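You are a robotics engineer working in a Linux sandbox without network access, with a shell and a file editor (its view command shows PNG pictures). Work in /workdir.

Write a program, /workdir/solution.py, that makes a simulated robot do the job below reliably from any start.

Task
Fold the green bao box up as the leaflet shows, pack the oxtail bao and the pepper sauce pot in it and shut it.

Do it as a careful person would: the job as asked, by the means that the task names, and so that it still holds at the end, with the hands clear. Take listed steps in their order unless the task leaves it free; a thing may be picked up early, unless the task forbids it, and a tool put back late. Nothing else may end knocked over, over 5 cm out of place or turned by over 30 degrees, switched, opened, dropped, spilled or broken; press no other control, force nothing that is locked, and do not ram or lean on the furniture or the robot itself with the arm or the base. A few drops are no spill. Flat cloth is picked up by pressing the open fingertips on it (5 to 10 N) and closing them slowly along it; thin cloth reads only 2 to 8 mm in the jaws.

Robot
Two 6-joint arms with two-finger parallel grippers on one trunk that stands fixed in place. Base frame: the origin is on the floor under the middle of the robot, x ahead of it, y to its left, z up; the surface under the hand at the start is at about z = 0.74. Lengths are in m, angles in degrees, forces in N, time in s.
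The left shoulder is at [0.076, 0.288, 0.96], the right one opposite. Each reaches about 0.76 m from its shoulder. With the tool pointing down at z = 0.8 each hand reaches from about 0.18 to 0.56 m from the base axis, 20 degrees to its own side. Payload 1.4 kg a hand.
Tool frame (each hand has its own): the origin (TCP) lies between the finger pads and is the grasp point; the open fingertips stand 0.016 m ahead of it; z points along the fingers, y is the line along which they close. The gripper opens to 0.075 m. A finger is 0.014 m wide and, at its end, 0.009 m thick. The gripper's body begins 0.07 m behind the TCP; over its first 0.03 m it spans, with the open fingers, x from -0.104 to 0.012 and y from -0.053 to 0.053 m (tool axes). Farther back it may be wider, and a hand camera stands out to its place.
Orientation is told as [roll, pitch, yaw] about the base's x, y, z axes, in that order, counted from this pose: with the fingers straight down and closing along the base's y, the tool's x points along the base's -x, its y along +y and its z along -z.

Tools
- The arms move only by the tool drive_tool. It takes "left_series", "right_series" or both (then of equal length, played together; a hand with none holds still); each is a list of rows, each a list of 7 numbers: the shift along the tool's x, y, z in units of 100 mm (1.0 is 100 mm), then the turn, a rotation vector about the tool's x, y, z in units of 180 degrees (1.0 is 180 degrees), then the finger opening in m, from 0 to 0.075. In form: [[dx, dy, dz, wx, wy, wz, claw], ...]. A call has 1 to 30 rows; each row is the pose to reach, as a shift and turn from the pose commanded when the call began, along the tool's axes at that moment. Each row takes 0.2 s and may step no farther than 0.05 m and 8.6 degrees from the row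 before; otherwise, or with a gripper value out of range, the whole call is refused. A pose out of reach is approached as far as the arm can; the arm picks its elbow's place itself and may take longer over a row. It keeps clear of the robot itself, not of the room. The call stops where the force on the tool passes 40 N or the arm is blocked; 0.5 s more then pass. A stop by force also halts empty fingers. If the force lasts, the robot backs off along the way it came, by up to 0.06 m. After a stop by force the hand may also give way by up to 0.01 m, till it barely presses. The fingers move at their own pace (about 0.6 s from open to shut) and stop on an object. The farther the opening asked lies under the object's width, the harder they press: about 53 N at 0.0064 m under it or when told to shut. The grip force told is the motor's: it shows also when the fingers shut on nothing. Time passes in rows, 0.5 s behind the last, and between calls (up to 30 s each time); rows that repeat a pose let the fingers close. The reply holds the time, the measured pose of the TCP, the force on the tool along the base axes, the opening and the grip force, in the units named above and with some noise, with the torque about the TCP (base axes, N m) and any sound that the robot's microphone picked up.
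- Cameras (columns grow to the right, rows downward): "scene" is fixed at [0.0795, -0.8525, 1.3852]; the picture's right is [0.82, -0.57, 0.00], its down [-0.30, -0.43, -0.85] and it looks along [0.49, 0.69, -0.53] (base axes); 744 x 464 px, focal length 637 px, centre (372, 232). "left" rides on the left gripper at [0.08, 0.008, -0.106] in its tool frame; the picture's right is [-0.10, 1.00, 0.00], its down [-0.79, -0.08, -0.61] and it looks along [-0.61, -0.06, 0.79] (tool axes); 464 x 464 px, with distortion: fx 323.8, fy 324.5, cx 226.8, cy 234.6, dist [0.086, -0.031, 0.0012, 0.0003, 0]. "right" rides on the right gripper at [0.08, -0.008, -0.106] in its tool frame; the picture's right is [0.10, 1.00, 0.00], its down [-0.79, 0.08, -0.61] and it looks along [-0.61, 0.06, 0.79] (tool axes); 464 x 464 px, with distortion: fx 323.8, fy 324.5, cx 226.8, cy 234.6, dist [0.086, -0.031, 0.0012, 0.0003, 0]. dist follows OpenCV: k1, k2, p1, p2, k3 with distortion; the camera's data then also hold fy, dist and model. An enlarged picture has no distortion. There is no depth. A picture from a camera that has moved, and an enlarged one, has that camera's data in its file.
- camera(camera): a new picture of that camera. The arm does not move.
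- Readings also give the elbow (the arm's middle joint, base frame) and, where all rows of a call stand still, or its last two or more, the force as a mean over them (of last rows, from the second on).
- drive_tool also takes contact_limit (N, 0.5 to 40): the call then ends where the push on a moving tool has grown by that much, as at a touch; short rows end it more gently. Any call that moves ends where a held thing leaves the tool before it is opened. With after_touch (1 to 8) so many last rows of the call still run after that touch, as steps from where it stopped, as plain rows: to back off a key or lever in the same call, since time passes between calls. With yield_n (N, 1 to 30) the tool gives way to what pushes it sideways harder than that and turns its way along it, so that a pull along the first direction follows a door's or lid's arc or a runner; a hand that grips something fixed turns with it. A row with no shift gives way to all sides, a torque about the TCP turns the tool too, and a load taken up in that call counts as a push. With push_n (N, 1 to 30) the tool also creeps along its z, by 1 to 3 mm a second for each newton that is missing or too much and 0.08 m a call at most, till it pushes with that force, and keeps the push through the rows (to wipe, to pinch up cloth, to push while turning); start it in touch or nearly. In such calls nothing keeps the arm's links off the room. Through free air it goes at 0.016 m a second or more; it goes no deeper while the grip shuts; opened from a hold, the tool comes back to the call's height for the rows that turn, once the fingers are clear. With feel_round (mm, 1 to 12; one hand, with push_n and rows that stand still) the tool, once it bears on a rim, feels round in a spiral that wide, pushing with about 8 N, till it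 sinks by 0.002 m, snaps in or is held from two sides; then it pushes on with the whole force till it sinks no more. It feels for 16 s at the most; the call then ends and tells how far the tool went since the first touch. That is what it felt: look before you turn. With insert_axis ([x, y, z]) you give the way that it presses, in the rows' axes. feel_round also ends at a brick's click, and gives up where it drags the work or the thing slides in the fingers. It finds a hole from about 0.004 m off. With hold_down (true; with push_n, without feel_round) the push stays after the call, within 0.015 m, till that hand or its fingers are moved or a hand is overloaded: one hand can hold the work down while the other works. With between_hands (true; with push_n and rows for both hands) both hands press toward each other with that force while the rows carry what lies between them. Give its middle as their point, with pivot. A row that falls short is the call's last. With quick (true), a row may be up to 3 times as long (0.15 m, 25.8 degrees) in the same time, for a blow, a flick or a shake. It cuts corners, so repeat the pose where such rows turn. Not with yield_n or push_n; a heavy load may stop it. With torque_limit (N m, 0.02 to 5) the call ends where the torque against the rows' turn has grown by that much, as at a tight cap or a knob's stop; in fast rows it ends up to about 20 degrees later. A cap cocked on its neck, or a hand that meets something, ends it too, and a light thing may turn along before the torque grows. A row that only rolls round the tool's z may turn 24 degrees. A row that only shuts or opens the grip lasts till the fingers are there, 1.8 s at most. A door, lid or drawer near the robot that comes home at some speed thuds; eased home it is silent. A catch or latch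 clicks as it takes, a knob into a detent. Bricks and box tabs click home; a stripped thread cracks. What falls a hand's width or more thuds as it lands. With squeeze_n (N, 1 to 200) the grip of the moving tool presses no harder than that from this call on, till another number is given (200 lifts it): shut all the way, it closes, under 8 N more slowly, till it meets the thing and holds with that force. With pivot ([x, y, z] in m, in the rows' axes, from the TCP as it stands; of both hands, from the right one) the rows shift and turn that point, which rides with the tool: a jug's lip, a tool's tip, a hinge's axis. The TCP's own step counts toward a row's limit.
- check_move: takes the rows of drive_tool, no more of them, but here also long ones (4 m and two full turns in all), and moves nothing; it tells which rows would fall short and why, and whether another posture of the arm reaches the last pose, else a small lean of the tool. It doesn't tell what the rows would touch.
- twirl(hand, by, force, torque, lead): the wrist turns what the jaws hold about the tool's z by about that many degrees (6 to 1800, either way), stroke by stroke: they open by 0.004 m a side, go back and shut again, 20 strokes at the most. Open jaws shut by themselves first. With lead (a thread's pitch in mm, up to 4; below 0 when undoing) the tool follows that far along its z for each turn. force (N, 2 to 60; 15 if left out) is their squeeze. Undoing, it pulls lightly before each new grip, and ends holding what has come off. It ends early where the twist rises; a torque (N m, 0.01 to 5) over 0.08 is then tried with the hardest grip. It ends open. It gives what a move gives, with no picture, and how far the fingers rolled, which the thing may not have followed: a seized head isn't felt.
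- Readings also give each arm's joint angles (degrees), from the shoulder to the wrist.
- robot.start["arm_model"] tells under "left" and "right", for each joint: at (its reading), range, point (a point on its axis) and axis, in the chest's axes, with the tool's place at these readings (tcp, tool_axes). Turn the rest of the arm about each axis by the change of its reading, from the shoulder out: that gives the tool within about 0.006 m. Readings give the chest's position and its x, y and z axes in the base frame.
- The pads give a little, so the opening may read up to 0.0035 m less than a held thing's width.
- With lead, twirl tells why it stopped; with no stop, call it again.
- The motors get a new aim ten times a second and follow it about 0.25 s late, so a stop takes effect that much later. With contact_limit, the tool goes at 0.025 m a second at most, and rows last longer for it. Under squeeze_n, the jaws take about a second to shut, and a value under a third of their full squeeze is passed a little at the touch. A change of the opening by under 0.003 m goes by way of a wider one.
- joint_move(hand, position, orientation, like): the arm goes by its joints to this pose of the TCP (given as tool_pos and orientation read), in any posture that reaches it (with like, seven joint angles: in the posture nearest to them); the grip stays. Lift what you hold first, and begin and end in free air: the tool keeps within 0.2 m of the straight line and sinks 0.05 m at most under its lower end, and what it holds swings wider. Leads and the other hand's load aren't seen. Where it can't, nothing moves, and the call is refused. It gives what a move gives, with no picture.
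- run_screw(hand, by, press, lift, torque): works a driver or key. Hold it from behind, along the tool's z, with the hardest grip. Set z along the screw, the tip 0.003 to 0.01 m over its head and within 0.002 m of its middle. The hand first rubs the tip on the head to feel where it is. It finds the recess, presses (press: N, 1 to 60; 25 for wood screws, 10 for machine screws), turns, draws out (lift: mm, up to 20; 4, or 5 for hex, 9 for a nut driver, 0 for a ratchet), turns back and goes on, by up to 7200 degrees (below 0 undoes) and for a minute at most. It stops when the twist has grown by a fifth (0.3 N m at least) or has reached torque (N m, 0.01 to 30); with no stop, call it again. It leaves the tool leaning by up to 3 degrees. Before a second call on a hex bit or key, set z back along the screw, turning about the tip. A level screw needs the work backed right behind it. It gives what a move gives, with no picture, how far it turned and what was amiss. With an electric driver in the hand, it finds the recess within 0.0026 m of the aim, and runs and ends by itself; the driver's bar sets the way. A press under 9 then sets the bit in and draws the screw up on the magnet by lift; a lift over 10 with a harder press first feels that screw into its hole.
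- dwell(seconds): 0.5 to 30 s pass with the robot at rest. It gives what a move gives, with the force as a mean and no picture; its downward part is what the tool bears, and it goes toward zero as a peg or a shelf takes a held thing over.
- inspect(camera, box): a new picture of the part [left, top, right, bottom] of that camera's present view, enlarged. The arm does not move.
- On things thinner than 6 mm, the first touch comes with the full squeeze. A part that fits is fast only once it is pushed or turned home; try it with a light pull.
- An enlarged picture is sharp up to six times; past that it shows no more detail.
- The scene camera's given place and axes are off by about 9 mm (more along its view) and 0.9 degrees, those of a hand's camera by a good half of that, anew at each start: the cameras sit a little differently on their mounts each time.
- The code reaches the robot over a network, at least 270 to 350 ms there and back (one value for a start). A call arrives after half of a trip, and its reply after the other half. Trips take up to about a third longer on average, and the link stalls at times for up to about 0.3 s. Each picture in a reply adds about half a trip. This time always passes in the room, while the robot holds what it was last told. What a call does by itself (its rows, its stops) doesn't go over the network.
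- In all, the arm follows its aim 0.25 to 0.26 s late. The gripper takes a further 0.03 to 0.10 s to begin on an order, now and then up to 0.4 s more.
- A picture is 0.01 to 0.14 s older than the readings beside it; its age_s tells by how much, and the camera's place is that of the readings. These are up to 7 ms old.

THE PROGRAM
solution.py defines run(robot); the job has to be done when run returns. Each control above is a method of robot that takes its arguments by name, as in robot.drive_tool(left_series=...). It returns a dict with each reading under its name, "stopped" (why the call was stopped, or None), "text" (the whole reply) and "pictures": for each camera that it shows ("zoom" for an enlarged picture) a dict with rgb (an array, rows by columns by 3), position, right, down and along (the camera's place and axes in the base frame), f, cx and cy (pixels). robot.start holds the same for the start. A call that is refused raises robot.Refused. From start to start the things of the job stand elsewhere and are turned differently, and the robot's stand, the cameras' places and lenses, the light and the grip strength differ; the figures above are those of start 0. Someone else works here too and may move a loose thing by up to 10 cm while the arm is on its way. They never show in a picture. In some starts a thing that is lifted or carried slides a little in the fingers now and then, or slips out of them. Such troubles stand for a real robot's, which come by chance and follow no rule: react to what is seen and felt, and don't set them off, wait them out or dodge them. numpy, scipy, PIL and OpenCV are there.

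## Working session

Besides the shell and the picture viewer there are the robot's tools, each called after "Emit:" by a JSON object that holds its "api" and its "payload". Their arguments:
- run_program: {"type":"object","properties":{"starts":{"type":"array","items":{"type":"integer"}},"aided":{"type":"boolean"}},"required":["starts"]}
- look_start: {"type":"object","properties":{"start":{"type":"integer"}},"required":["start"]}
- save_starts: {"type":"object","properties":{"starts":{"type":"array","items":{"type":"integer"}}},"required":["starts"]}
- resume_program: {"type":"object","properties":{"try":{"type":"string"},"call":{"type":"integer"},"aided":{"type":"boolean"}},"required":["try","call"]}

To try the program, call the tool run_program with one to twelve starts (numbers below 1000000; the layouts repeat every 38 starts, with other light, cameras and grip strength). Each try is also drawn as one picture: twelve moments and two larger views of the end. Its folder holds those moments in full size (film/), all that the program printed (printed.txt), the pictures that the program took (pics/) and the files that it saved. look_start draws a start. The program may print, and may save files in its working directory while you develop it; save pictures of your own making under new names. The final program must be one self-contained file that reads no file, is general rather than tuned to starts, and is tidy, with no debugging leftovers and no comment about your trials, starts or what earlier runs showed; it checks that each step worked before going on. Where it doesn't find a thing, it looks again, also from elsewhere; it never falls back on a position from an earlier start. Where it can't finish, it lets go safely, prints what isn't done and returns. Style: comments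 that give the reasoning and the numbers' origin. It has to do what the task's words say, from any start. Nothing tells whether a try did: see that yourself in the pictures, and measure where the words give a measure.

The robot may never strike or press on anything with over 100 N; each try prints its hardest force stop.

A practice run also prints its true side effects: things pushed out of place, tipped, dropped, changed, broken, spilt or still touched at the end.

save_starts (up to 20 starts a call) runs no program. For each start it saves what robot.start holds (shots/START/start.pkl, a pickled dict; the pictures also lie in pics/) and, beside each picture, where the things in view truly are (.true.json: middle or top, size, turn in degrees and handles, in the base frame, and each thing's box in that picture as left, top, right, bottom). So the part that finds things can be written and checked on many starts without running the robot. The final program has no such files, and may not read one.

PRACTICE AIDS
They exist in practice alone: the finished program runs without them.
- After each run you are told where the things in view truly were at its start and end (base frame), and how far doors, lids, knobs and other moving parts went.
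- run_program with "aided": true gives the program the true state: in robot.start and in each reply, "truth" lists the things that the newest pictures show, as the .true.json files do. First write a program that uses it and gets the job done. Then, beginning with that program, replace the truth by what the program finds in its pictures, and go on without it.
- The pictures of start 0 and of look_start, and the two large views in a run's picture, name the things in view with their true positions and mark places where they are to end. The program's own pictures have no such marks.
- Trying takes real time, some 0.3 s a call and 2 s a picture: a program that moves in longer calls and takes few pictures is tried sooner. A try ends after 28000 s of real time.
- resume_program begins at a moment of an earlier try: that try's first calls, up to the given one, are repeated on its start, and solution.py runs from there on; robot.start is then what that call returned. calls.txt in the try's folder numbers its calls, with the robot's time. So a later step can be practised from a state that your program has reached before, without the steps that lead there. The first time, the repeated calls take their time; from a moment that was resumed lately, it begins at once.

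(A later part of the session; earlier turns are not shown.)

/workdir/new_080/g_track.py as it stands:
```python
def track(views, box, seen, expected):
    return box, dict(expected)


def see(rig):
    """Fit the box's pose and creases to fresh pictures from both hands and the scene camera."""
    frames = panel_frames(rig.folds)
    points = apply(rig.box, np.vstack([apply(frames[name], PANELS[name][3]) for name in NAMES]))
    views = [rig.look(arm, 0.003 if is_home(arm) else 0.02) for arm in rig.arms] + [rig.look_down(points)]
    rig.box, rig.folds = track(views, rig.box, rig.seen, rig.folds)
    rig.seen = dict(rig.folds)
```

```bash
cd /workdir && cat new/g_track.py && cat dev/spy.py dev/truth.py
```

```text
# ---------------------------------------------------------------- following the box in pictures
# A state is the box's x, y (mm) and heading, then the creases' angles. The 5 mm strip on top of a side
# wall is too narrow to be seen by itself, so its angle counts with the inner wall's.

FREE = [name for name in CREASES if not name.endswith("top")]
SLOT = {name: 3 + number for number, name in enumerate(FREE)}
SCANS = [{"back": range(0, 101, 7)}, {"front": range(0, 101, 7)},
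         {"lid": range(-15, 91, 15), "tuck": (0, 45, 70, 90)}]
for side_ in SIDES:
    SCANS += [{side_ + " outer": range(0, 91, 18), side_ + " inner": (0, 30, 70, 112, 150, 180)}]
    SCANS += [{side_ + part: range(0, 113, 8)} for part in (" back ear", " front ear", " wing")]


def to_state(box, folds):
    return np.array([*box[:2, 3] * 1000, heading(box)] + [
        folds[name] + (folds[name[:-5] + "top"] if name.endswith("inner") else 0) for name in FREE])


def from_state(state):
    folds = dict(zip(FREE, state[3:]))
    for side in SIDES:
        outer, curl = min(folds[side + " outer"], 91), min(folds[side + " inner"], 180)
        top = np.interp(curl, (0, 30, 112, 180), (0, 6, 39, 87))       # its share, as the wall comes to rest
        folds.update({side + " outer": outer, side + " top": top, side + " inner": curl - top})
        if outer > 80:         # the ears are then shut in
            folds.update({side + " back ear": 90, side + " front ear": 90})
    return lying(*state[:2] / 1000, state[2]), folds


class Shape:
    """The card in a state: its panels' frames and its rims, in the base frame."""

    def __init__(self, state):
        box, folds = from_state(state)
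        self.frames = box @ np.array(list(panel_frames(folds).values()))
        turns, shifts = self.frames[RIMS.panel, :3, :3], self.frames[RIMS.panel, :3, 3]
        self.point = np.einsum("nij,nj->ni", turns, RIMS.point) + shifts
        self.along, self.normal = np.einsum("nij,nj->ni", turns, RIMS.along), turns[:, :, 2]
        # A cut edge always shows, a crease only as far as it is bent.
        self.shows = np.r_[1, np.clip(np.abs([folds[name] for name in CREASES]) / 90, 0, 0.6)][RIMS.crease]

    def facing(self, eye):
        """The rims of the faces that are turned to an eye."""
        return self.point + CARD / 2 * np.sign(((eye - self.point) * self.normal).sum(1))[:, None] * self.normal

    def in_sight(self, eye):
        """Which rim points no panel hides from an eye."""
        flat = (np.vstack([self.point, eye]) - self.frames[:, None, :3, 3]) @ self.frames[:, :3, :3]
        panel, rim = np.nonzero(flat[:, :-1, 2] * np.sign(flat[:, -1:, 2]) < -0.001)
        point, eye = flat[panel, rim], flat[panel, -1]
        pierced = point + (eye - point) * point[:, 2:] / (point[:, 2:] - eye[:, 2:])
        return np.bincount(rim[panel_at(pierced) == panel], minlength=len(self.point)) == 0


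class Evidence:
    """What a view says of a shape: where there is card, and where there are edges of each direction."""

    def __init__(self, view, box):
        self.view, self.eye, self.told = view, view.camera[:3, 3], view.camera
        self.mm = 1000 * np.linalg.norm(self.eye - box[:3, 3]) / view.f[0]       # a pixel's size at the box
        self.card = cv2.resize(np.where(view.blocked, 0, 2 * view.card - 1).astype(np.float32),
                               None, fx=0.5, fy=0.5, interpolation=cv2.INTER_AREA)
        self.logs = cv2.GaussianBlur(np.log(view.rgb + 15), (0, 0), 0.7)
        down, right = np.gradient(self.logs, axis=(0, 1))
        slopes = [np.linalg.norm(right * np.cos(a) + down * np.sin(a), axis=2) for a in np.arange(8) * np.pi / 8]
        self.edges = []
        for k in range(8):       # grain and shadows change by under 0.04 a pixel
            edge = np.clip((slopes[k] - 1.2 * slopes[k - 4] - 0.03) / 0.08, 0, 1) * ~view.blocked
            self.edges.append(cv2.GaussianBlur(cv2.dilate(edge, np.ones((5, 5))), (0, 0), 1.5))
        self.edges = np.array(self.edges)

    def rims(self, shape):
        """Of the rim points that this view shows: their numbers, pixels, normals and weights in mm."""
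        uv = self.view.pixels(shape.point)
        normals, length = image_normals(uv, self.view.pixels(shape.point + shape.along))
        shown = shape.in_sight(self.eye) & (sample(self.view.blocked, uv[None], 1.0)[0] == 0) & (shape.shows > 0.1)
        weight = np.minimum(length * self.mm, 8) * shape.shows
        return np.flatnonzero(shown), uv[shown], normals[shown], weight[shown]

    def covered(self, shape):
        mask = np.zeros(self.card.shape, np.uint8)
        for frame, (*_, outline) in zip(shape.frames, PANELS.values()):
            cv2.fillPoly(mask, [((self.view.pixels(apply(frame, outline)) - 0.5) * 8).astype(np.int32)], 1, shift=4)
        return mask > 0

    def score(self, shape):
        """In mm of rim: an edge that is there gains 0.7, one that is not loses 0.3; 6 mm of wrong area lose 1."""
        _, uv, normals, weight = self.rims(shape)
        direction = np.round(np.arctan2(normals[:, 1], normals[:, 0]) * 8 / np.pi).astype(int) % 8
        column, row = np.round(uv).astype(int).T
        area = self.card[self.covered(shape)].sum() * (2 * self.mm) ** 2
        return weight @ (self.edges[direction, row, column] - 0.3) + area / 6


def refine(evidence, state, reaches=(7, 4, 2.5)):
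    """Gauss-Newton from the rims to the nearest edges; each camera may turn within its play.

    Gives the state and the share of the visible rim that lies on an edge.
    """
    spread = np.r_[5, 5, 3, [8] * len(FREE), np.repeat([e.view.play for e in evidence], 3)]
    x = first = np.r_[state, np.zeros(3 * len(evidence))]
    count = len(state)

    def pixels(x):
        shape = Shape(x[:count])
        return [e.view.pixels(shape.facing(e.eye), e.told @ pose(rot(turn)))
                for e, turn in zip(evidence, x[count:].reshape(-1, 3))]

    for reach in reaches:
        now, shape, rows = pixels(x), Shape(x[:count]), []
        nudged = [pixels(x + step) for step in np.diag(spread / 50)]
        for k, e in enumerate(evidence):
            shown, _, normals, weight = e.rims(shape)
            if len(shown):
                uv = now[k][shown]
                offset, step = find_edges(e.view, uv, normals, reach, lambda line: np.linalg.norm(
                    sample(e.logs, line + normals[:, None]) - sample(e.logs, line - normals[:, None]), axis=2))
                slopes = np.array([((other[k][shown] - uv) * normals).sum(1) * 50 for other in nudged]).T
                rows.append(np.c_[slopes, offset, weight, np.clip((step - 0.06) / 0.15, 0, 1)])
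        if not rows:
            return state, 0.0
        rows = np.vstack(rows)
        J, (offset, weight, strength), change = rows[:, :-3], rows[:, -3:].T, np.zeros(len(x))
        for _ in range(6):       # 10 mm of rim count as one measurement, good to a pixel
            w = weight / 10 * strength / (1 + ((offset - J @ change) / (reach / 3)) ** 2)
            change = np.linalg.solve((J.T * w) @ J + np.eye(len(x)), (J.T * w) @ offset - (x - first) / spread)
        x = x + change * spread
    for e, turn in zip(evidence, x[count:].reshape(-1, 3)):
        e.view.camera = e.told @ pose(rot(turn))
    return x[:count], np.average(strength * (np.abs(offset - J @ change) < 1.5), weights=weight)


def track(views, box, seen, expected):
    """The box's pose and creases that explain the views best, and how well they do (0 to 1)."""
    evidence = [Evidence(view, box) for view in views]
    guesses = np.array([to_state(box, expected), to_state(box, seen)])

    def score(state):       # a crease leaves both of its guesses only for good reasons
        shape, off = Shape(state), np.abs(state - guesses)[:, 3:]
        doubt = np.minimum(np.minimum(off[0], off[1] + 3), 20 + 0.1 * off[0]).sum()
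        return sum(e.score(shape) for e in evidence) - 0.6 * doubt

    def climb(state, slots, sizes):
        best = score(state)
        for size in sizes:
            for _ in range(8):
                before = best
                for step in np.eye(len(state))[slots] * np.r_[1, 1, 0.5, [1] * len(FREE)] * size:
                    for trial in (state + step, state - step):
                        value = score(trial)
                        if value > best:
                            best, state = value, trial
                            break
                if best == before:
                    break
        return state

    state = max((climb(guess, [0, 1, 2], (12, 4)) for guess in guesses), key=score)
    for _ in range(3):
        before = state
        for scan in SCANS:
            slots = [SLOT[name] for name in scan]
            trials = np.tile(state, (np.prod([len(angles) for angles in scan.values()]), 1))
            trials[:, slots] = list(product(*scan.values()))
            state = max([climb(start, slots, (4,)) for start in (state, max(trials, key=score))], key=score)
        state, quality = refine(evidence, climb(state, [0, 1, 2], (4,)))
        if np.abs(state - before).max() < 10:
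            break
    return *from_state(state), quality


def see(rig):
    """Fit the box's pose and creases to fresh pictures from both hands and the scene camera."""
    frames = panel_frames(rig.folds)
    points = apply(rig.box, np.vstack([apply(frames[name], PANELS[name][3]) for name in NAMES]))
    views = [rig.look(arm, 0.003) for arm in rig.arms if is_home(arm)] + [rig.look_down(points)]
    rig.box, rig.folds, quality = track(views, rig.box, rig.seen, rig.folds)
    rig.seen = dict(rig.folds)
import pickle, time, sys, os, glob
_LOG, _SUM = open('log.txt', 'w'), open('sum.txt', 'w')
_T0 = time.time()
def _fmt(a): return ' '.join(str(np.round(x, 4).tolist() if isinstance(x, np.ndarray) else round(float(x), 3) if isinstance(x, (float, np.floating)) else x) for x in a)
def L(*a): print(_fmt(a), file=_LOG, flush=True)
def S(*a): L('==', *a); print('#%d' % _SPY[0].n, _fmt(a), file=_SUM, flush=True)
_SPY = [None]; USE_TRUTH = set(); KEEP = True
def _name(n):
    n = n.replace('green bao box', '').strip(); n = {'front wall': 'front', 'back wall': 'back'}.get(n, n)
    for a, b in ((' outer wall', ' outer'), (' inner wall', ' inner'), (' wall top', ' top'), (' lid wing', ' wing')): n = n.replace(a, b)
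    return 'tuck' if 'tuck' in n else n
def _truth(r): return {_name(t['name']): t for t in r.get('truth', [])}
_REF = {'': ('centre', (0, 0)), 'front': ('pivot', (-56, 0)), 'back': ('pivot', (56, 0)), 'left outer': ('pivot', (0, 90.7)), 'right outer': ('pivot', (0, -90.7))}
def _true_box(t):
    A = np.array([p for n, (k, p) in _REF.items() if n in t]) / 1000; B = np.array([t[n][k][:2] for n, (k, p) in _REF.items() if n in t])
    if len(A) < 3: return lying(*t['']['centre'][:2], t['']['yaw'] + 90) if '' in t else None
    a, b = A - A.mean(0), B - B.mean(0); h = np.degrees(np.arctan2((a[:, 0] * b[:, 1] - a[:, 1] * b[:, 0]).sum(), (a * b).sum()))
    return lying(*(B.mean(0) - rz(h)[:2, :2] @ A.mean(0)), h)
def short(n): return ''.join(w[0] for w in n.split()) if n not in ('lid', 'tuck', 'back', 'front') else n
def angles(f, old=None): return ' '.join('%s=%.0f' % (short(n), f[n]) for n in CREASES if n in f and abs(f[n] - (old or {}).get(n, 0)) > 1.9)
def xyh(T): return '(%.0f,%.0f,%.1f)' % (T[0, 3] * 1000, T[1, 3] * 1000, heading(T))
_STD = set(['stopped', 'stops so far', 'text', 'time', 'chest position', 'chest axes', 'truth', 'pictures'] + [s + k for s in ('left', 'right') for k in ('_tool_pos', '_orientation', '_force', '_mean force', '_wrist_torque', '_grip_width', '_finger_force', '_joint angles', '_elbow', " joints allow a turn about the tool's z of")])
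def _where():
    f = sys._getframe(2); out = []
    while f:
        if f.f_code.co_name not in ('play', 'move', 'settle', 'swing', 'call', '<module>', 'run', 'attempt', 'repeat', '<lambda>', 'wrapped'): out.append('%s:%d' % (f.f_code.co_name, f.f_lineno))
        f = f.f_back
    return out[0]
class Spy:
    def __init__(self, robot):
        self.r = robot; self.start = robot.start; self.Refused = robot.Refused; self.n = 0; self.known = {}; self.when = {}; self.rig = None
        self.step = ''; self.gauge = np.eye(4); self.shown = {}; self.tb = None; self.shown_box = np.eye(4); self.time = 0; self.spots = {}; self.take(robot.start); _SPY[0] = self
    def take(self, r):
        t = _truth(r); self.known.update(t); self.when.update({n: self.n for n in t}); self.time = r.get('time', self.time)
        b = _true_box(t)
        if b is not None: self.tb = b
        for n, th in t.items():
            if n in ('oxtail bao', 'pepper sauce pot'):
                now = np.r_[th['centre'], th['tilt'] / 1000]
                if n not in self.spots or np.abs(now - self.spots[n]).max() > 0.006: L('      ', n, th['centre'], th['yaw'], th['tilt']); self.spots[n] = now
    def folds(self): return {n: t['now'] for n, t in self.known.items() if 'now' in t and n in CREASES}
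    def __getattr__(self, name):
        def call(**kw):
            r = getattr(self.r, name)(**kw); self.n += 1; self.take(r)
            extra = {k: v for k, v in r.items() if k not in _STD}
            if name == 'check_move': L('#%d' % self.n, 'check', r['text'][:150])
            if name == 'drive_tool':
                out = []
                for a in self.rig.arms:
                    if a.side + '_series' in kw:
                        a.update(r); B = self.gauge @ self.tb if self.tb is not None else self.rig.box if self.rig.box is not None else np.eye(4)
                        out += [a.side[0].upper(), np.round(apply(inv(B) @ a.pose, [0, 0, TIP]) * 1000).astype(int), 'F', np.round(B[:3, :3].T @ r[a.side + '_force']).astype(int), 'w%.1f' % (a.width * 1000)]
                f = self.folds(); out.append(angles(f, self.shown)); self.shown.update({n: v for n, v in f.items() if abs(v - self.shown.get(n, 0)) > 1.9})
                if self.tb is not None and (np.array(gap(self.tb, self.shown_box)) > (0.0015, 0.8)).any(): out.append('box' + xyh(self.tb)); self.shown_box = self.tb
                if '' in _truth(r) and self.known['']['tilt'] > 1: out.append('TILT %d' % self.known['']['tilt'])
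                L('#%d' % self.n, _where(), *out)
                if extra or r['stopped']: S('   ', _where(), r['stopped'], str(extra)[:200])
            return r
        return call
def png(name, view): cv2.imwrite('s_%03d_%s.png' % (_SPY[0].n, name), np.clip(view.rgb, 0, 255).astype(np.uint8)[..., ::-1])
_View = View.__init__
def _init(self, picture, camera, hulls=(), play=0.005): _View(self, picture, camera, hulls, play); self.raw = (picture, hulls)
View.__init__ = _init
def packed(v):
    p = dict(v.raw[0]); p['rgb'] = cv2.imencode('.png', np.ascontiguousarray(p['rgb']))[1]
    return p, v.camera, v.raw[1], v.play
_track = track
def track(views, box, seen, expected):
    spy = _SPY[0]; aided = spy.tb is not None
    d = dict(views=[packed(v) for v in views], box=box, seen=dict(seen), expected=dict(expected), step=getattr(spy, 'step', ''))
    if aided:
        fresh = {n: t for n, t in spy.known.items() if spy.when[n] > spy.n - len(views)}; tb = _true_box(fresh)
        tb = spy.gauge @ (spy.tb if tb is None else tb); tf = {**expected, **spy.folds()}
        d.update(true_box=tb, true_folds=tf, fresh=list(fresh))
    t0 = time.process_time(); got = _track(views, box, seen, expected); t0 = time.process_time() - t0; d['got'] = got
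    if KEEP: pickle.dump(d, open('see_%03d.pkl' % spy.n, 'wb'))
    if 'box' in USE_TRUTH: got = tb, tf
    note = ''
    if aided and 'box' not in USE_TRUTH:
        e = gap(got[0], tb); bad = ' '.join('%s:%.0f' % (short(n), tf[n]) for n in CREASES if n in fresh and abs(tf[n] - got[1][n]) > 3.5)
        note = '| err %.1f %.1f' % (e[0] * 1000, e[1]) + (' TRUE ' + bad if bad else '')
    S('  see', xyh(got[0]), angles(got[1], seen), note, *(['%.0fs' % t0] if t0 > 6 else []))
    return got
_find_item = find_item
def find_item(view, item, low, high):
    spy = _SPY[0]; got = _find_item(view, item, low, high); name = 'oxtail bao' if item.name == 'bao' else 'pepper sauce pot'; true = None
    if spy.when.get(name) == spy.n: t = spy.known[name]; true = spy.gauge @ pose(rz(t['yaw']), t['centre'][:2] + [TABLE])
    if KEEP: pickle.dump(dict(view=packed(view), item=item.name, low=low, high=high, true=true, z=spy.known.get(name, {}).get('centre')), open('item_%03d.pkl' % spy.n, 'wb'))
    (S if true is None or got[1] < 0.65 or gap(true, got[0])[0] > 0.005 else L)('  item', item.name, xyh(got[0]), got[1], 'true', xyh(true) if true is not None else None)
    if 'items' in USE_TRUTH: return (true, 1.0) if true is not None else (got[0], 0.0)
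    return got
_survey = survey
def survey(rig, earlier=()):
    r = _survey(rig, earlier); spy = _SPY[0]
    if spy.tb is not None: spy.gauge = rig.box @ inv(spy.tb)
    S('survey', len(r[-1][1]), xyh(rig.box), 'true', xyh(spy.tb) if spy.tb is not None else '', 'scene fix', np.round(gap(rig.scene_fix @ rig.box, rig.box), 3))
    return r
_find_blank = find_blank
def find_blank(view, turns):
    r = _find_blank(view, turns); (S if r[1] < 0.8 else L)('   find_blank', xyh(r[0]), r[1]); return r
_ls = least_squares
def least_squares(f, x0, **kw):
    r = _ls(f, x0, **kw)
    if len(x0) > 50:
        e = r.fun[len(x0):]; L('   calib n', len(e), 'rms', np.sqrt(np.mean(e ** 2)), 'max', np.abs(e).max(), 'prior', np.abs(r.fun[:len(x0)]).max(), 'nfev', r.nfev)
        if len(e) > 100 and kw['loss'] == 'cauchy': S('   calib med', np.median(np.abs(e)) * 1.48, 'over 6:', int((np.abs(e) > 6).sum()), 'max', np.abs(e).max(), 'prior', np.abs(r.fun[:len(x0)]).max())
    return r
_fit_camera = fit_camera
def fit_camera(view, box):
    c = view.camera; n = _fit_camera(view, box); L('   fit_camera', n, np.round(gap(c, view.camera), 3)); return n
def checkpoint(rig):
    spy = _SPY[0]
    pickle.dump(dict(arms=[a.__dict__ for a in rig.arms], rig={k: getattr(rig, k) for k in ('scene_fix', 'scene_play', 'box', 'place', 'folds', 'seen')}, n=spy.n, time=spy.time, gauge=spy.gauge, known=spy.known, stage=spy.stage, items=[i.place for i in spy.items]), open('state_%03d.pkl' % spy.n, 'wb'))
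_attempt = attempt
def attempt(rig, step, *arguments):
    spy = _SPY[0]; checkpoint(rig); spy.step = step.__name__ + ' ' + ' '.join(a.side for a in arguments if hasattr(a, 'side')); S(spy.step, 't=%.0f real=%.0f' % (spy.time, time.time() - _T0))
    _attempt(rig, step, *arguments)
_retreat = retreat
def retreat(rig, tries=3):
    S('  RETREAT', repr(sys.exc_info()[1])[:120]); _retreat(rig, tries)
_repeat = repeat; MAX_TRIES = 9
def repeat(rig, what, done, step, *arguments, tries=4): _repeat(rig, what, done, step, *arguments, tries=min(tries, MAX_TRIES))
def begin(robot):
    spy = Spy(robot)
    if robot.start.get('time', 0) > 0:
        folder = '/workdir/runs/' + open('/workdir/dev/resume.txt').read().split()[0]
        d = min((pickle.load(open(f, 'rb')) for f in glob.glob(folder + '/state_*.pkl')), key=lambda d: abs(d['time'] - robot.start['time']))
        spy.start = pickle.load(open(folder + '/start.pkl', 'rb')); rig = Rig(spy); spy.n = d['n']; spy.gauge = d['gauge']; spy.known = {**d['known'], **spy.known}; spy.when = dict.fromkeys(spy.known, 0)
        rig.__dict__.update(d['rig']); spy.items = things_to_pack(rig); spy.stage = d['stage']
        for i, p in zip(spy.items, d['items']): i.place = p
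        for a, own in zip(rig.arms, d['arms']):
            a.__dict__.update(own); old = a.read; a.update(robot.start)
            if gap(old, a.read)[0] > 0.004: a.command = a.read @ inv(old) @ a.command; a.lost = True
        spy.rig = rig; S('resumed', d['n'], d['time'], robot.start['time']); see(rig)
    else:
        spy.rig = rig = Rig(spy); spy.items = things_to_pack(rig); spy.stage = 0
    pickle.dump({k: v for k, v in spy.start.items()}, open('start.pkl', 'wb'))
    return spy, rig
LAST_STAGE = 99
def run(robot):
    spy, rig = begin(robot)
    try:
        for spy.stage in range(spy.stage, min(len(STAGES), LAST_STAGE + 1)):
            checkpoint(rig); S('STAGE', STAGES[spy.stage][0]); STAGES[spy.stage][1](rig, spy.items)
        S('DONE', 't=%.0f real=%.0f cpu=%.0f' % (spy.time, time.time() - _T0, time.process_time()))
    except (Failure, robot.Refused) as e:
        S('FAILED', repr(e), 't=%.0f real=%.0f' % (spy.time, time.time() - _T0))
        try: retreat(rig)
        except Failure as e: S('retreat failed', e)
    except Exception:
        import traceback; S('CRASH', ' | '.join('%s:%d' % (f.name, f.lineno) for f in traceback.extract_tb(sys.exc_info()[2])), repr(sys.exc_info()[1]))
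USE_TRUTH.update(['box','items'])
```

```bash
cd /workdir && cat new/a_base.py new/b_model.py new/c_view.py
```

```text
"""Fold the bao box as its leaflet shows, pack the bao and the sauce pot, and shut the lid.

The card springs back to about 0.55 of the angle that it was folded to, so every crease is folded
far past the right angle. The arms read their own place only to some degrees, so they are first
calibrated on the flat blank. After each step a model of the blank is fitted to the pictures, and
the step is repeated where the fit shows that it did not take.
"""
import re
from itertools import product

import cv2
import numpy as np
from scipy.optimize import least_squares
from scipy.spatial.transform import Rotation

TABLE = 0.74
UP = np.array([0, 0, 1.0])
DOWN = np.diag([-1.0, 1.0, -1.0])       # a tool's axes at orientation [0, 0, 0]


class Failure(Exception):
    """A step could not be done; the text says which."""


class Stopped(Failure):
    """A move ended early or missed what it was to take; the step may be tried again."""


# ---------------------------------------------------------------- poses (4 x 4, m and degrees)

def rot(vec):
    """Rotation matrix of a rotation vector in radians."""
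    return cv2.Rodrigues(np.asarray(vec, float).reshape(3, 1))[0]


def rotvec(R):
    return Rotation.from_matrix(R).as_rotvec()


def rx(deg):
    return rot([np.radians(deg), 0, 0])


def ry(deg):
    return rot([0, np.radians(deg), 0])


def rz(deg):
    return rot([0, 0, np.radians(deg)])


def pose(R=None, p=(0, 0, 0)):
    T = np.eye(4)
    if R is not None:
        T[:3, :3] = R
    T[:3, 3] = p
    return T


def inv(T):
    return pose(T[:3, :3].T, -T[:3, :3].T @ T[:3, 3])


def apply(T, P):
    return np.asarray(P, float) @ T[:3, :3].T + T[:3, 3]


def about(point, vec):
    """The motion that turns by a rotation vector about an axis through a point."""
    R = rot(vec)
    return pose(R, np.asarray(point) - R @ point)


def blend(A, B, share):
    R = rot(share * rotvec(B[:3, :3] @ A[:3, :3].T)) @ A[:3, :3]
    return pose(R, (1 - share) * A[:3, 3] + share * B[:3, 3])


def gap(A, B):
    """Distance and angle between two poses."""
    return (np.linalg.norm(A[:3, 3] - B[:3, 3]),
            np.degrees(np.linalg.norm(rotvec(A[:3, :3] @ B[:3, :3].T))))


def heading(T):
    return np.degrees(np.arctan2(T[1, 0], T[0, 0]))


def unit(v):
    v = np.asarray(v, float)
    return v / np.linalg.norm(v)


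def corners(xs, ys, zs):
    return np.array([[x, y, z] for x in xs for y in ys for z in zs], float)


def steps(a, b, size=9):
    return np.linspace(a, b, int(np.ceil(abs(b - a) / size)) + 1)


def keyed(keys, x):
    """The row of a table that belongs to x, by its first column."""
    keys = np.array(keys, float)
    return [np.interp(x, keys[:, 0], column) for column in keys[:, 1:].T]
# ---------------------------------------------------------------- the blank
# The box's frame: origin in the middle of the floor, x toward the lid, y to the left, z up from the
# card's mid-plane. The sizes (mm) were measured on a rectified picture of the flat blank.

CARD = 0.0016
SIDES = ("left", "right")


def blank_panels():
    """name -> (parent, a point of its crease, the axis that folds it up, its outline)."""
    def whole(half):
        return half + [(x, -y) for x, y in reversed(half)]

    notch = [(-111.3, 0.1), (-112.8, 5.5), (-116.8, 9.5), (-122.3, 11)]
    tuck = [(232.4, 78.2), (271.8, 78.2), (280.2, 76.6), (287.3, 71.8), (292.1, 64.7), (293.8, 56.3)]
    ear = [(58.5, 88.6), (58.5, 136), (62.5, 139.8), (105.3, 139.8), (119.3, 115), (121, 88.6)]
    wing = [(125, 82.5), (126.2, 91.5), (129.8, 101.5), (136.2, 111.3), (145.2, 121), (156.8, 130.9),
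            (170.5, 140.8), (206.3, 140.8), (227.5, 82.5)]
    outer = [(-56.6, 90.7), (-56.6, 157.7), (56.6, 157.7), (56.6, 90.7)]
    top = [(-53.5, 157.7), (-53.4, 162.5), (53.4, 162.5), (53.5, 157.7)]
    inner = [(-53.4, 162.5), (-50.6, 227.4), (50.6, 227.4), (53.4, 162.5)]
    panels = {"floor": (None, (0, 0), (0, 1), whole([(-56, 90.7), (56, 90.7)])),
              "front": ("floor", (-56, 0), (0, 1), whole(notch + [(-122.3, 88.6), (-56, 88.6)])),
              "back": ("floor", (56, 0), (0, -1), whole([(56, 88.6), (122.9, 88.6)])),
              "lid": ("back", (122.9, 0), (0, -1), whole([(122.9, 82.5), (232.4, 82.5)])),
              "tuck": ("lid", (232.4, 0), (0, -1), whole(tuck))}
    for side, s in zip(SIDES, (1, -1)):
        for name, parent, outline in (
                ("front ear", "front", [(-x, y) for x, y in ear]), ("back ear", "back", ear),
                ("outer", "floor", outer), ("top", side + " outer", top), ("inner", side + " top", inner),
                ("wing", "lid", wing)):
            panels[side + " " + name] = (
                parent, (0, s * outline[0][1]), (s, 0), [(x, s * y) for x, y in outline])
    return {name: (parent, np.r_[point, 0] / 1000, np.r_[axis, 0.0],
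                   np.c_[outline, np.zeros(len(outline))] / 1000)
            for name, (parent, point, axis, outline) in panels.items()}


PANELS = blank_panels()
NAMES = list(PANELS)
CREASES = NAMES[1:]          # a crease is named after the panel that it carries


def panel_frames(folds):
    """Where each panel's flat coordinates go, in the box's frame, at these crease angles."""
    frames = {}
    for name, (parent, point, axis, _) in PANELS.items():
        frames[name] = np.eye(4) if parent is None else (
            frames[parent] @ about(point, axis * np.radians(folds.get(name, 0.0))))
    return frames


def lying(x, y, turn):
    """The pose of a box whose floor lies on the table."""
    return pose(rz(turn), (x, y, TABLE + CARD / 2))


def blank_raster():
    """The flat blank in cells of 1 mm about the floor's middle: each cell's panel, or -1."""
    raster = np.full((641, 641), -1, np.int16)
    for number, name in enumerate(NAMES):
        cells = np.round((PANELS[name][3][:, 1::-1] * 1000 + 320) * 16).astype(np.int32)
        cv2.fillPoly(raster, [cells], number, shift=4)
    return raster


RASTER = blank_raster()


def panel_at(P):
    cells = np.clip(np.nan_to_num(P[..., :2]) * 1000 + 320.5, 0, 640).astype(int)
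    return RASTER[cells[..., 0], cells[..., 1]]


class Rims:
    """Points about 4 mm apart along the panels' edges, flat; a crease counts once."""

    def __init__(self):
        panel, point, along = [], [], []
        for number, name in enumerate(NAMES):
            outline = PANELS[name][3]
            if cv2.contourArea(outline[:, :2].astype(np.float32), True) < 0:
                outline = outline[::-1]
            for a, b in zip(outline, np.roll(outline, -1, 0)):
                count = max(1, round(np.linalg.norm(b - a) / 0.004))
                panel += [number] * count
                point += [a + (b - a) * (k + 0.5) / count for k in range(count)]
                along += [(b - a) / count] * count
        panel, point, along = np.array(panel), np.array(point), np.array(along)
        out = np.cross(along, UP) / np.linalg.norm(along, axis=1)[:, None]
        beyond = panel_at(point + 0.002 * out)
        parent = np.array([NAMES.index(PANELS[name][0] or name) for name in NAMES])
        keep = (beyond != parent[panel]) & (beyond != panel)
        self.panel, self.point, self.along, self.out = panel[keep], point[keep], along[keep], out[keep]
        self.crease = np.where((beyond > 0) & (parent[beyond] == panel), beyond, 0)[keep]
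        self.outline = panel_at(self.point + 0.005 * self.out) < 0


RIMS = Rims()
# ---------------------------------------------------------------- pictures

def grown(mask, pixels):
    return cv2.dilate(mask.astype(np.uint8), np.ones((2 * pixels + 1,) * 2, np.uint8)) > 0


def sample(image, uv, outside=0.0):
    uv = np.asarray(uv, np.float32)
    return cv2.remap(image.astype(np.float32, copy=False), uv[..., 0], uv[..., 1], cv2.INTER_LINEAR,
                     borderMode=cv2.BORDER_CONSTANT, borderValue=(outside,) * 3)


def told_camera(picture):
    axes = np.array([picture[key] for key in ("right", "down", "along")]).T
    return pose(Rotation.from_matrix(axes).as_matrix(), picture["position"])


class View:
    """A picture freed of lens distortion, its camera's true pose, and what the robot hides in it."""

    def __init__(self, picture, camera, hulls=(), play=0.005):
        self.camera = camera
        self.play = play             # by how many radians the camera may look past its pose
        self.f = np.array([picture["f"], picture.get("fy", picture["f"])])
        self.centre = np.array([picture["cx"], picture["cy"]]) - 0.5      # pixel centres at whole numbers
        lens = np.array([[self.f[0], 0, self.centre[0]], [0, self.f[1], self.centre[1]], [0, 0, 1]])
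        distortion = np.array(picture.get("dist", np.zeros(5)), float)
        self.rgb = cv2.undistort(picture["rgb"].astype(np.float32), lens, distortion)
        self.light = self.rgb.mean(2)
        self.green = self.rgb[..., 1] - 0.5 * (self.rgb[..., 0] + self.rgb[..., 2])
        # Green lies 0.3 to 0.6 of the brightness over red and blue on the card, 0.06 at most on grey.
        red, green, blue = cv2.split(cv2.GaussianBlur(self.rgb, (0, 0), 0.8))
        self.card = (green - np.maximum(red, blue) > 0.09 * green + 2) & (self.light > 0)
        robot = np.zeros(self.light.shape, np.uint8)
        for hull in hulls:
            if apply(inv(camera), hull)[:, 2].min() > 0.02:
                cv2.fillConvexPoly(robot, cv2.convexHull(self.pixels(hull).astype(np.int32)), 1)
        border = cv2.undistort(np.ones_like(self.light), lens, distortion) < 0.99
        self.blocked = grown((grown(robot, max(8, int(0.008 * self.f[0]))) & ~self.card) | border, 2)

    def pixels(self, P, camera=None):
        """Where points of the base frame show."""
        Q = apply(inv(self.camera if camera is None else camera), P)
        return np.clip(Q[..., :2] / np.maximum(Q[..., 2:], 1e-3), -9, 9) * self.f + self.centre

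    def from_above(self, image, height, low, high, cell):
        """An image laid onto a level plane (rows along x, columns along y), and where it is known."""
        xs, ys = (np.arange(a, b, cell) for a, b in zip(low, high))
        uv = self.pixels(np.stack(np.meshgrid(xs, ys, [TABLE + height], indexing="ij"), -1)[:, :, 0])
        return sample(image, uv), sample(self.blocked, uv, 1.0) < 0.5


def find_blank(view, turns):
    """The pose of the flat blank that best covers the green in a view, and the share that agrees."""
    cell, low = 0.005, np.array([-0.15, -0.75])
    card, known = view.from_above(view.card, 0, low, (1.0, 0.85), cell)
    evidence = ((2 * card - 1) * known).astype(np.float32)
    grid = np.stack(np.meshgrid(*[np.arange(-64, 65) * cell] * 2, [0], indexing="ij"), -1)[:, :, 0]
    best = (-np.inf,)
    for turn in turns:
        shape = panel_at(grid @ rz(turn)) >= 0
        template = (2.0 * shape - grown(shape, 5)).astype(np.float32)
        _, score, _, (column, row) = cv2.minMaxLoc(cv2.matchTemplate(evidence, template, cv2.TM_CCORR))
        if score > best[0]:
            shown = (np.abs(template) * known[row:row + 129, column:column + 129]).sum()
            best = (score, lying(*(low + (np.array([row, column]) + 64) * cell), turn),
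                    score / max(shown, 0.5 * np.abs(template).sum()))
    return best[1:]


def find_edges(view, uv, normals, reach, strength):
    """Search along normals for the strongest edge: its offset in pixels, and its strength."""
    offsets = np.arange(-reach - 1, reach + 1.01, 0.5)
    line = uv[:, None] + normals[:, None] * offsets[:, None]
    found = np.where(sample(view.blocked, line, 1.0) > 0, 0, strength(line))
    peak = np.argmax((found * (1 - 0.4 * (offsets / reach) ** 2))[:, 2:-2], 1) + 2
    near = peak[:, None] + np.arange(-2, 3)
    values = np.take_along_axis(found, near, 1)
    weights = np.maximum(values - 0.6 * values[:, 2:3], 0) + 1e-9
    return (weights * offsets[near]).sum(1) / weights.sum(1), values[:, 2]


def image_normals(uv, ahead):
    along = ahead - uv
    length = np.linalg.norm(along, axis=1) + 1e-9
    return along[:, ::-1] * [1, -1] / length[:, None], length


def fit_camera(view, box):
    """Set a view's camera to the pose from which the flat blank's outline fits; gives the points that do."""
    points = apply(box, RIMS.point[RIMS.outline] + UP * CARD / 2)
    ahead, out = (points + 0.2 * v[RIMS.outline] @ box[:3, :3].T for v in (RIMS.along, 0.004 * RIMS.out))
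    first, x = view.camera, np.zeros(6)
    for reach in (22, 12, 6, 3, 3):
        uv = view.pixels(points)
        normals = image_normals(uv, view.pixels(ahead))[0]
        normals *= np.sign((normals * (view.pixels(out) - uv)).sum(1))[:, None]
        offset, step = find_edges(view, uv, normals, reach, lambda line: (
            sample(view.green, line - normals[:, None]) - sample(view.green, line + normals[:, None])))
        good = step > 8
        wanted = (uv * normals).sum(1) + offset

        def misses(x):
            shown = view.pixels(points, first @ pose(rot(x[3:]), x[:3]))
            return np.r_[((shown * normals).sum(1) - wanted)[good], x / spread * reach * 0.2]

        spread = np.array([0.01] * 3 + [0.06] * 3)
        fit = least_squares(misses, x, loss="cauchy", f_scale=max(0.5, reach / 6), x_scale=spread)
        x = fit.x
        view.camera = first @ pose(rot(x[3:]), x[:3])
    return int((np.abs(fit.fun[:-6]) < 1).sum())


def find_item(view, item, low, high):
    """The item's pose, and how much of its oval shows an edge with the item's tint inside."""
    cell = 0.0015
    logs, known = view.from_above(np.log(view.rgb + 15), item.height, low, high, cell)
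    tint = cv2.GaussianBlur(logs @ item.tint, (0, 0), 1.2)
    slope = np.dstack(np.gradient(tint))
    slope *= (~grown(~known, 3) / (np.linalg.norm(slope, axis=2) + 0.006))[..., None]
    slope = cv2.GaussianBlur(slope.astype(np.float32), (0, 0), 0.8)
    round_it = np.linspace(0, 2 * np.pi, 96, endpoint=False)
    circle = np.c_[np.cos(round_it), np.sin(round_it)]
    rim, inward = circle * item.half_axes / cell, -circle / item.half_axes
    inward /= np.linalg.norm(inward, axis=1)[:, None]
    best = (-1, None)
    for turn in np.arange(0, 180, 4 if item.half_axes[0] > item.half_axes[1] else 180):
        R = rz(turn)[:2, :2]
        kernel = np.zeros((61, 61, 2), np.float32)
        np.add.at(kernel, tuple(np.round(rim @ R.T + 30).astype(int).T), inward @ R.T / len(rim))
        score = sum(cv2.filter2D(slope[..., k], -1, kernel[..., k], borderType=cv2.BORDER_CONSTANT)
                    for k in range(2))
        _, top, _, (column, row) = cv2.minMaxLoc(score)
        if top > best[0]:
            best = top, pose(rz(turn), np.r_[np.array(low) + np.array([row, column]) * cell, TABLE])
    return best[1], best[0]
```

```bash
cd /workdir && cat new/d_arm.py new/e_hands.py
```

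```text
# ---------------------------------------------------------------- the arms

TIP, THICK, HALF = 0.016, 0.009, 0.007     # a fingertip: ahead of the TCP, its thickness, half its width
OPEN = 0.075
FULL = 200                                 # the squeeze_n that lifts the limit on the grip
STIFFNESS = np.array([80, 80, 80, 12, 12, 10.0])                # N m per radian, from pressing on the table
FRICTION = np.radians([0.17, 0.33, 0.30, 0.20, 0.25, 0.25])     # how far a moving joint trails in free air
BALL = 1.1 * np.r_[np.eye(3), -np.eye(3), corners(*[(-0.58, 0.58)] * 3)]


def read_pose(reply, side):
    R = Rotation.from_euler("xyz", reply[side + "_orientation"], degrees=True).as_matrix()
    return pose(R @ DOWN, reply[side + "_tool_pos"])


def row_to(T, grip, command):
    D = inv(command) @ T
    return np.r_[D[:3, 3] * 10, rotvec(D[:3, :3]) / np.pi, np.clip(grip, 0, OPEN)].tolist()


class Aim:
    """A true tool pose, with the opening and a force that the tool's point `at` is to exert there."""

    def __init__(self, target, grip=None, push=(0, 0, 0), at=(0, 0, TIP)):
        self.target, self.grip, self.push, self.at = target, grip, np.array(push, float), at


class Arm:
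    """One arm: its kinematics, and how its true pose differs from the pose that it reads."""

    def __init__(self, start, side):
        model = start["arm_model"][side]
        self.side, self.sign = side, 1 if side == "left" else -1
        self.used = [i for i, (low, high) in enumerate(model["range"]) if high > low]
        chest = pose(np.array(start["chest axes"], float).T, start["chest position"])
        self.zero = np.radians(model["at"])[self.used]
        self.limits = np.radians(model["range"])[self.used]
        self.points = apply(chest, np.array(model["point"])[self.used])
        self.axes = np.array([unit(chest[:3, :3] @ model["axis"][i]) for i in self.used])
        axes = Rotation.from_matrix(np.array(model["tool_axes"], float).T).as_matrix()
        self.tool = chest @ pose(axes, model["tcp"])
        self.mount = self.told_mount = inv(read_pose(start, side)) @ told_camera(start["pictures"][side])
        self.error = np.zeros((3, 6))      # of each joint: offset, give under load, play
        self.sag = np.zeros(6)             # what weight leaves between command and reading
        self.way = np.zeros(6)             # the way that each joint last went, from -1 to 1
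        self.update(start)
        self.command, self.grip = self.read, min(self.width, OPEN)
        self.lost = False                  # after a stop the command is only roughly known

    def update(self, reply):
        self.read = read_pose(reply, self.side)
        self.q = np.radians(reply[self.side + "_joint angles"])[self.used]
        self.width = reply[self.side + "_grip_width"]
        self.force = np.linalg.norm(reply[self.side + "_force"])

    def forward(self, q):
        """The tool's pose, and each joint's point and axis, at joint angles q."""
        R, t = np.eye(3), np.zeros(3)
        points, axes = np.empty((6, 3)), np.empty((6, 3))
        for j, (p, a, angle) in enumerate(zip(self.points, self.axes, q - self.zero)):
            points[j], axes[j] = R @ p + t, R @ a
            R = R @ rot(a * angle)
            t = points[j] - R @ p
        return pose(R, t) @ self.tool, points, axes

    def inverse(self, target, seed):
        q = np.array(seed, float)
        for _ in range(40):
            T, points, axes = self.forward(q)
            miss = np.r_[target[:3, 3] - T[:3, 3], rotvec(target[:3, :3] @ T[:3, :3].T)]
            if np.abs(miss).max() < 1e-4:
                break
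            J = np.vstack([np.cross(axes, T[:3, 3] - points).T, axes.T])
            step = np.linalg.solve(J.T @ J + 1e-5 * np.eye(6), J.T @ miss)
            q += step * min(1.0, 0.4 / np.abs(step).max())
        astray = np.abs(q - np.clip(q, *self.limits.T)).max() > 0.2       # into a posture that the arm lacks
        return self.inverse(target, self.zero) if astray and seed is not self.zero else q

    def within_limits(self, q, at):
        """Joint angles near q that the arm can take: the point `at` stays, the tool leans instead."""
        low, high = (self.limits + np.radians([2.5, -2.5])).T
        target = self.forward(q)[0]
        for _ in range(8 if ((q < low) | (q > high)).any() else 0):
            q = np.clip(q, low, high)
            free = (q > low) & (q < high)
            T, points, axes = self.forward(q)
            miss = np.r_[apply(target, at) - apply(T, at), 0.02 * rotvec(target[:3, :3] @ T[:3, :3].T)]
            J = np.vstack([np.cross(axes, apply(T, at) - points).T, 0.02 * axes.T]) * free
            q = q + np.linalg.solve(J.T @ J + 1e-6 * np.eye(6), J.T @ miss)
        return q

    def margin(self, target):
        """How many degrees the tightest joint has left at this pose; below 0 it is out of reach."""
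        q = self.inverse(target, self.zero)
        if gap(self.forward(q)[0], target)[0] > 0.001:
            return -90.0
        return np.degrees(min((q - self.limits[:, 0]).min(), (self.limits[:, 1] - q).min()))

    def loads(self, q):
        """What each kind of joint error scales with: 1, gravity's torque, and its sign."""
        T, p, axes = self.forward(q)
        middles = np.array([p[1], (p[1] + p[2]) / 2, (p[2] + p[3]) / 2, (p[3] + p[4]) / 2, p[5],
                            apply(T, [-0.04, 0, -0.09])])
        weights = np.outer([0, 1.4, 1.0, 0.45, 0.4, 0.7], -9.81 * UP)      # rough masses of the links
        moments = np.cumsum(np.cross(middles, weights)[::-1], 0)[::-1]
        torque = ((moments - np.cross(p, np.cumsum(weights[::-1], 0)[::-1])) * axes).sum(1)
        return np.array([np.ones(6), torque / 5, np.tanh(torque / 0.1)])

    def correction(self, q):
        """The motion that takes the pose as read to the true pose."""
        return self.forward(q + (self.error * self.loads(q)).sum(0))[0] @ inv(self.forward(q)[0])

    @property
    def pose(self):
        return self.correction(self.q) @ self.read

    def hulls(self):
        """Convex parts that cover the fingers, the gripper, its motor and camera, and the links."""
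        half = self.width / 2
        parts = [np.r_[corners((-HALF, HALF), (s * half, s * (half + THICK)), [TIP]),
                       corners((-0.074, HALF), (s * half, s * (half + 0.022)), [-0.058])] for s in (1, -1)]
        parts += [corners((-0.104, 0.012), (-0.06, 0.06), (-0.09, -0.058)),
                  corners((-0.075, -0.013), (-0.031, 0.031), (-0.2, -0.09)),
                  corners((-0.02, 0.102), (-0.022, 0.022), (-0.128, -0.092))]
        T, joints = self.pose, self.forward(self.q)[1]
        chain = np.r_[joints[1:5], [apply(T, [-0.044, 0, -0.19])]]
        return [apply(T, part) for part in parts] + [
            np.r_[a + radius * BALL, b + radius * BALL]
            for a, b, radius in zip(chain, chain[1:], (0.05, 0.075, 0.05, 0.045))]

    def commands(self, aims):
        """The (pose, opening) to command for each aim: soft joints need a lead to move and to push."""
        q, last, grip, result = self.inverse(self.read, self.q), self.pose, self.grip, []
        for aim in aims:
            for share in (0.75, 1.0):
                before = q
                for _ in range(2):
                    q = self.inverse(inv(self.correction(q)) @ blend(last, aim.target, share), q)
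                self.way = np.clip(self.way + (q - before) / FRICTION, -1, 1)
            q = self.within_limits(q, aim.at)
            T, points, axes = self.forward(q)
            lead = np.cross(axes, apply(T, aim.at) - points) @ aim.push / STIFFNESS
            last, grip = aim.target, grip if aim.grip is None else aim.grip
            led = np.clip(q + lead + self.sag + self.way * FRICTION, *(self.limits + np.radians([1, -1])).T)
            result.append((self.forward(led)[0], grip))
        return result


class Rig:
    """Both arms, moved by true poses in the base frame, and what is known of the box."""

    def __init__(self, robot):
        self.robot = robot
        self.left, self.right = self.arms = [Arm(robot.start, side) for side in SIDES]
        self.scene_fix = np.eye(4)         # the motion that takes the scene camera as told to its true pose
        self.scene_play = 0.015            # in radians, until it is calibrated
        self.box = self.place = None       # where the box is, and where it belongs for the present step
        self.folds = dict.fromkeys(CREASES, 0.0)       # the creases' angles as the steps expect them
        self.seen = dict(self.folds)                   # and as they were last seen
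        self.clicks = 0                                # of tabs going home
        self.locked = set()                            # the sides whose tabs have clicked

    def other(self, arm):
        return self.right if arm is self.left else self.left

    def note(self, reply):
        self.clicks += str(reply.get("heard", "")).count("click")
        for arm in self.arms:
            arm.update(reply)
        return reply

    def play(self, paths, step=0.03, hold=0, carrying=False, **options):
        """Run {arm: [(commanded pose, opening), ...]} in rows of `step` and 8 degrees at the most."""
        rows = [{arm: (arm.command, arm.grip) for arm in paths}]
        for k in range(max(map(len, paths.values()))):
            last, aims = rows[-1], {arm: path[min(k, len(path) - 1)] for arm, path in paths.items()}
            spans = [np.array(gap(last[arm][0], aims[arm][0])) / [step, 8] for arm in paths]
            count = max(1, int(np.ceil(np.max(spans) - 1e-6)))
            rows += [{arm: (blend(last[arm][0], T, s), last[arm][1] + s * (grip - last[arm][1]))
                      for arm, (T, grip) in aims.items()} for s in np.arange(1, count + 1) / count]
        rows = rows[1:] + rows[-1:] * hold
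        while rows:
            series = {arm.side + "_series": [row_to(*row[arm], arm.command) for row in rows[:30]] for arm in paths}
            reply = self.note(self.robot.drive_tool(**series, **options))
            why = reply["stopped"]
            stop = re.search(r"in row (\d+)", why or "")
            played = min(int(stop[1]) if stop else 30, len(rows))
            for arm in paths:
                arm.command, arm.grip = rows[played - 1][arm]
                arm.lost |= f"{arm.side} hand out of reach" in reply["text"]
            rows = rows[played:]
            if why:       # a stop makes the measured pose the commanded one, of both hands
                resume = {arm: [(arm.command, arm.grip)] for arm in self.arms}
                for arm in self.arms:
                    arm.command, arm.lost = arm.read, True
                # Card that slides out from between the fingers ends a call too, and does no harm.
                if carrying or "left the tool" not in why:
                    raise Stopped(why)
                self.play(resume, carrying=True)

    def move(self, paths, **options):
        """Like play, with a true pose or an Aim, or a list of them, for each arm."""
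        paths = {arm: path if isinstance(path, list) else [path] for arm, path in paths.items()}
        self.play({arm: arm.commands([p if isinstance(p, Aim) else Aim(p) for p in path])
                   for arm, path in paths.items()}, **options)

    def settle(self, paths, **options):
        """Move through free air, and learn from what the soft joints left short."""
        self.move(paths, hold=1, **options)
        for arm, path in paths.items():
            end = path[-1] if isinstance(path, list) else path
            target = end.target if isinstance(end, Aim) else end
            rest = arm.inverse(arm.read, arm.q) + arm.way * FRICTION
            if arm.lost or gap(arm.pose, target)[0] > 0.015:
                arm.command, arm.lost = arm.forward(rest + arm.sag)[0], False
                self.move({arm: end}, hold=1)
            else:
                arm.sag += 0.3 * (np.clip(arm.inverse(arm.command, arm.q) - rest, -0.012, 0.012) - arm.sag)
            if gap(arm.pose, target)[0] > 0.02:
                raise Stopped("a pose was out of reach")

    def swing(self, targets):
        """A long way through free air, with open jaws: even in the joints, it meets none of their ends."""
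        paths = {}
        for arm, target in targets.items():
            way = np.linspace(arm.q, arm.inverse(inv(arm.correction(arm.q)) @ target, arm.zero), 5)[1:-1]
            paths[arm] = [Aim(T, OPEN) for T in [arm.correction(q) @ arm.forward(q)[0] for q in way] + [target]]
        self.settle(paths, step=0.045, squeeze_n=FULL)

    def reaches(self, arm, poses):
        """Whether the robot itself leaves room for the hand to go through these poses."""
        rows = [row_to(inv(arm.correction(arm.q)) @ T, OPEN, arm.command) for T in poses]
        return "fall short" not in self.robot.check_move(**{arm.side + "_series": rows})["text"]

    def hulls(self):
        return self.left.hulls() + self.right.hulls()

    def look(self, arm, play=0.005):
        """The view of a hand's camera."""
        picture = self.robot.camera(camera=arm.side)["pictures"][arm.side]
        arm.read = told_camera(picture) @ inv(arm.told_mount)
        return View(picture, arm.pose @ arm.mount, self.hulls(), play)

    def look_down(self, points=None):
        """The scene camera's view, enlarged on these points if they are given and in it."""
        whole = self.robot.start["pictures"]["scene"]
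        if points is not None:
            Q = apply(inv(self.scene_fix @ told_camera(whole)), points)
            uv = Q[:, :2] / Q[:, 2:] * whole["f"] + [whole["cx"], whole["cy"]]
            low, high = (np.clip(v, 0, whole["rgb"].shape[1::-1]) for v in (uv.min(0) - 25, uv.max(0) + 25))
        if points is None or (high - low).min() < 60:
            picture = self.robot.camera(camera="scene")["pictures"]["scene"]
        else:
            picture = self.robot.inspect(camera="scene", box=np.r_[low, high].round().tolist())["pictures"]["zoom"]
        return View(picture, self.scene_fix @ told_camera(picture), self.hulls(), self.scene_play)
# ---------------------------------------------------------------- hand poses
# A hand's angles are (yaw, pitch, roll) as the right hand has them; the left one mirrors them. A pitch
# below 0 leans the hand toward its camera, which keeps the gripper's body off what lies ahead of it.

def hand_axes(arm, yaw, pitch, roll, lean=0.0):
    return ry(-lean) @ rz(-arm.sign * yaw) @ ry(pitch) @ rx(-arm.sign * roll) @ DOWN


def hand_at(arm, tip, angles):
    """The tool pose that puts the middle between the fingertips on a point."""
    R = hand_axes(arm, *angles)
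    return pose(R, np.asarray(tip, float) - TIP * R[:, 2])


def touch(rig, arm, point, toward, angles, push=(0, 0, 0), width=0.0, finger=0):
    """The aim that puts a fingertip's foremost corner, seen along `toward`, on a point of the box's frame."""
    R = hand_axes(arm, *angles)
    middle = np.array([0, finger * (width + THICK) / 2, TIP])
    half = np.array([HALF, THICK / 2 if finger else THICK + width / 2, 0])
    at = middle + half * np.clip(R.T @ toward / 0.15, -1, 1)
    return Aim(rig.box @ pose(R, point - R @ at), width, rig.box[:3, :3] @ push, at)


def press(rig, arm, folds, name, point, angles, force=0.0, **more):
    """The aim that pushes on a point of a panel's outer face while the creases have these angles."""
    frame = panel_frames(folds)[name]
    more.setdefault("push", force * frame[:3, 2])
    return touch(rig, arm, apply(frame, [*point, -CARD / 2]), frame[:3, 2], angles, **more)


def moved(rig, arm, aim, x, outward, z):
    """An aim shifted along the box's axes, without its push."""
    return Aim(pose(None, rig.box[:3, :3] @ [x, arm.sign * outward, z]) @ aim.target, aim.grip)


def beside(arm):
    """From here a hand reaches all its work in a straight line, and sees the box between its fingers."""
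    return hand_at(arm, (0.39, arm.sign * 0.22, TABLE + 0.17), (90, -28, 0))


def is_home(arm):
    return gap(arm.pose, beside(arm))[0] < 0.015


def home(rig, *arms):
    away = [arm for arm in arms or rig.arms if not is_home(arm) or arm.grip < OPEN]
    if away:
        rig.settle({arm: [beside(arm)] + [Aim(beside(arm), OPEN)] * 2 for arm in away},
                   step=0.045, squeeze_n=FULL)


def retreat(rig, tries=3):
    """After a stop: take the load off, let go, and draw each hand back along its fingers and up."""
    try:
        for arm in rig.arms:
            if not is_home(arm):
                T, grip = arm.pose, min(arm.width + 0.015, OPEN)
                back = pose(None, 0.02 * UP - 0.06 * T[:3, 2]) @ T
                high = pose(None, max(TABLE + 0.14 - back[2, 3], 0) * UP) @ back
                rig.move({arm: [Aim(T), Aim(T, grip), Aim(T), Aim(T), back, high]}, step=0.02, squeeze_n=FULL)
        home(rig)
    except Stopped:
        if tries == 1:
            raise
        retreat(rig, tries - 1)
```

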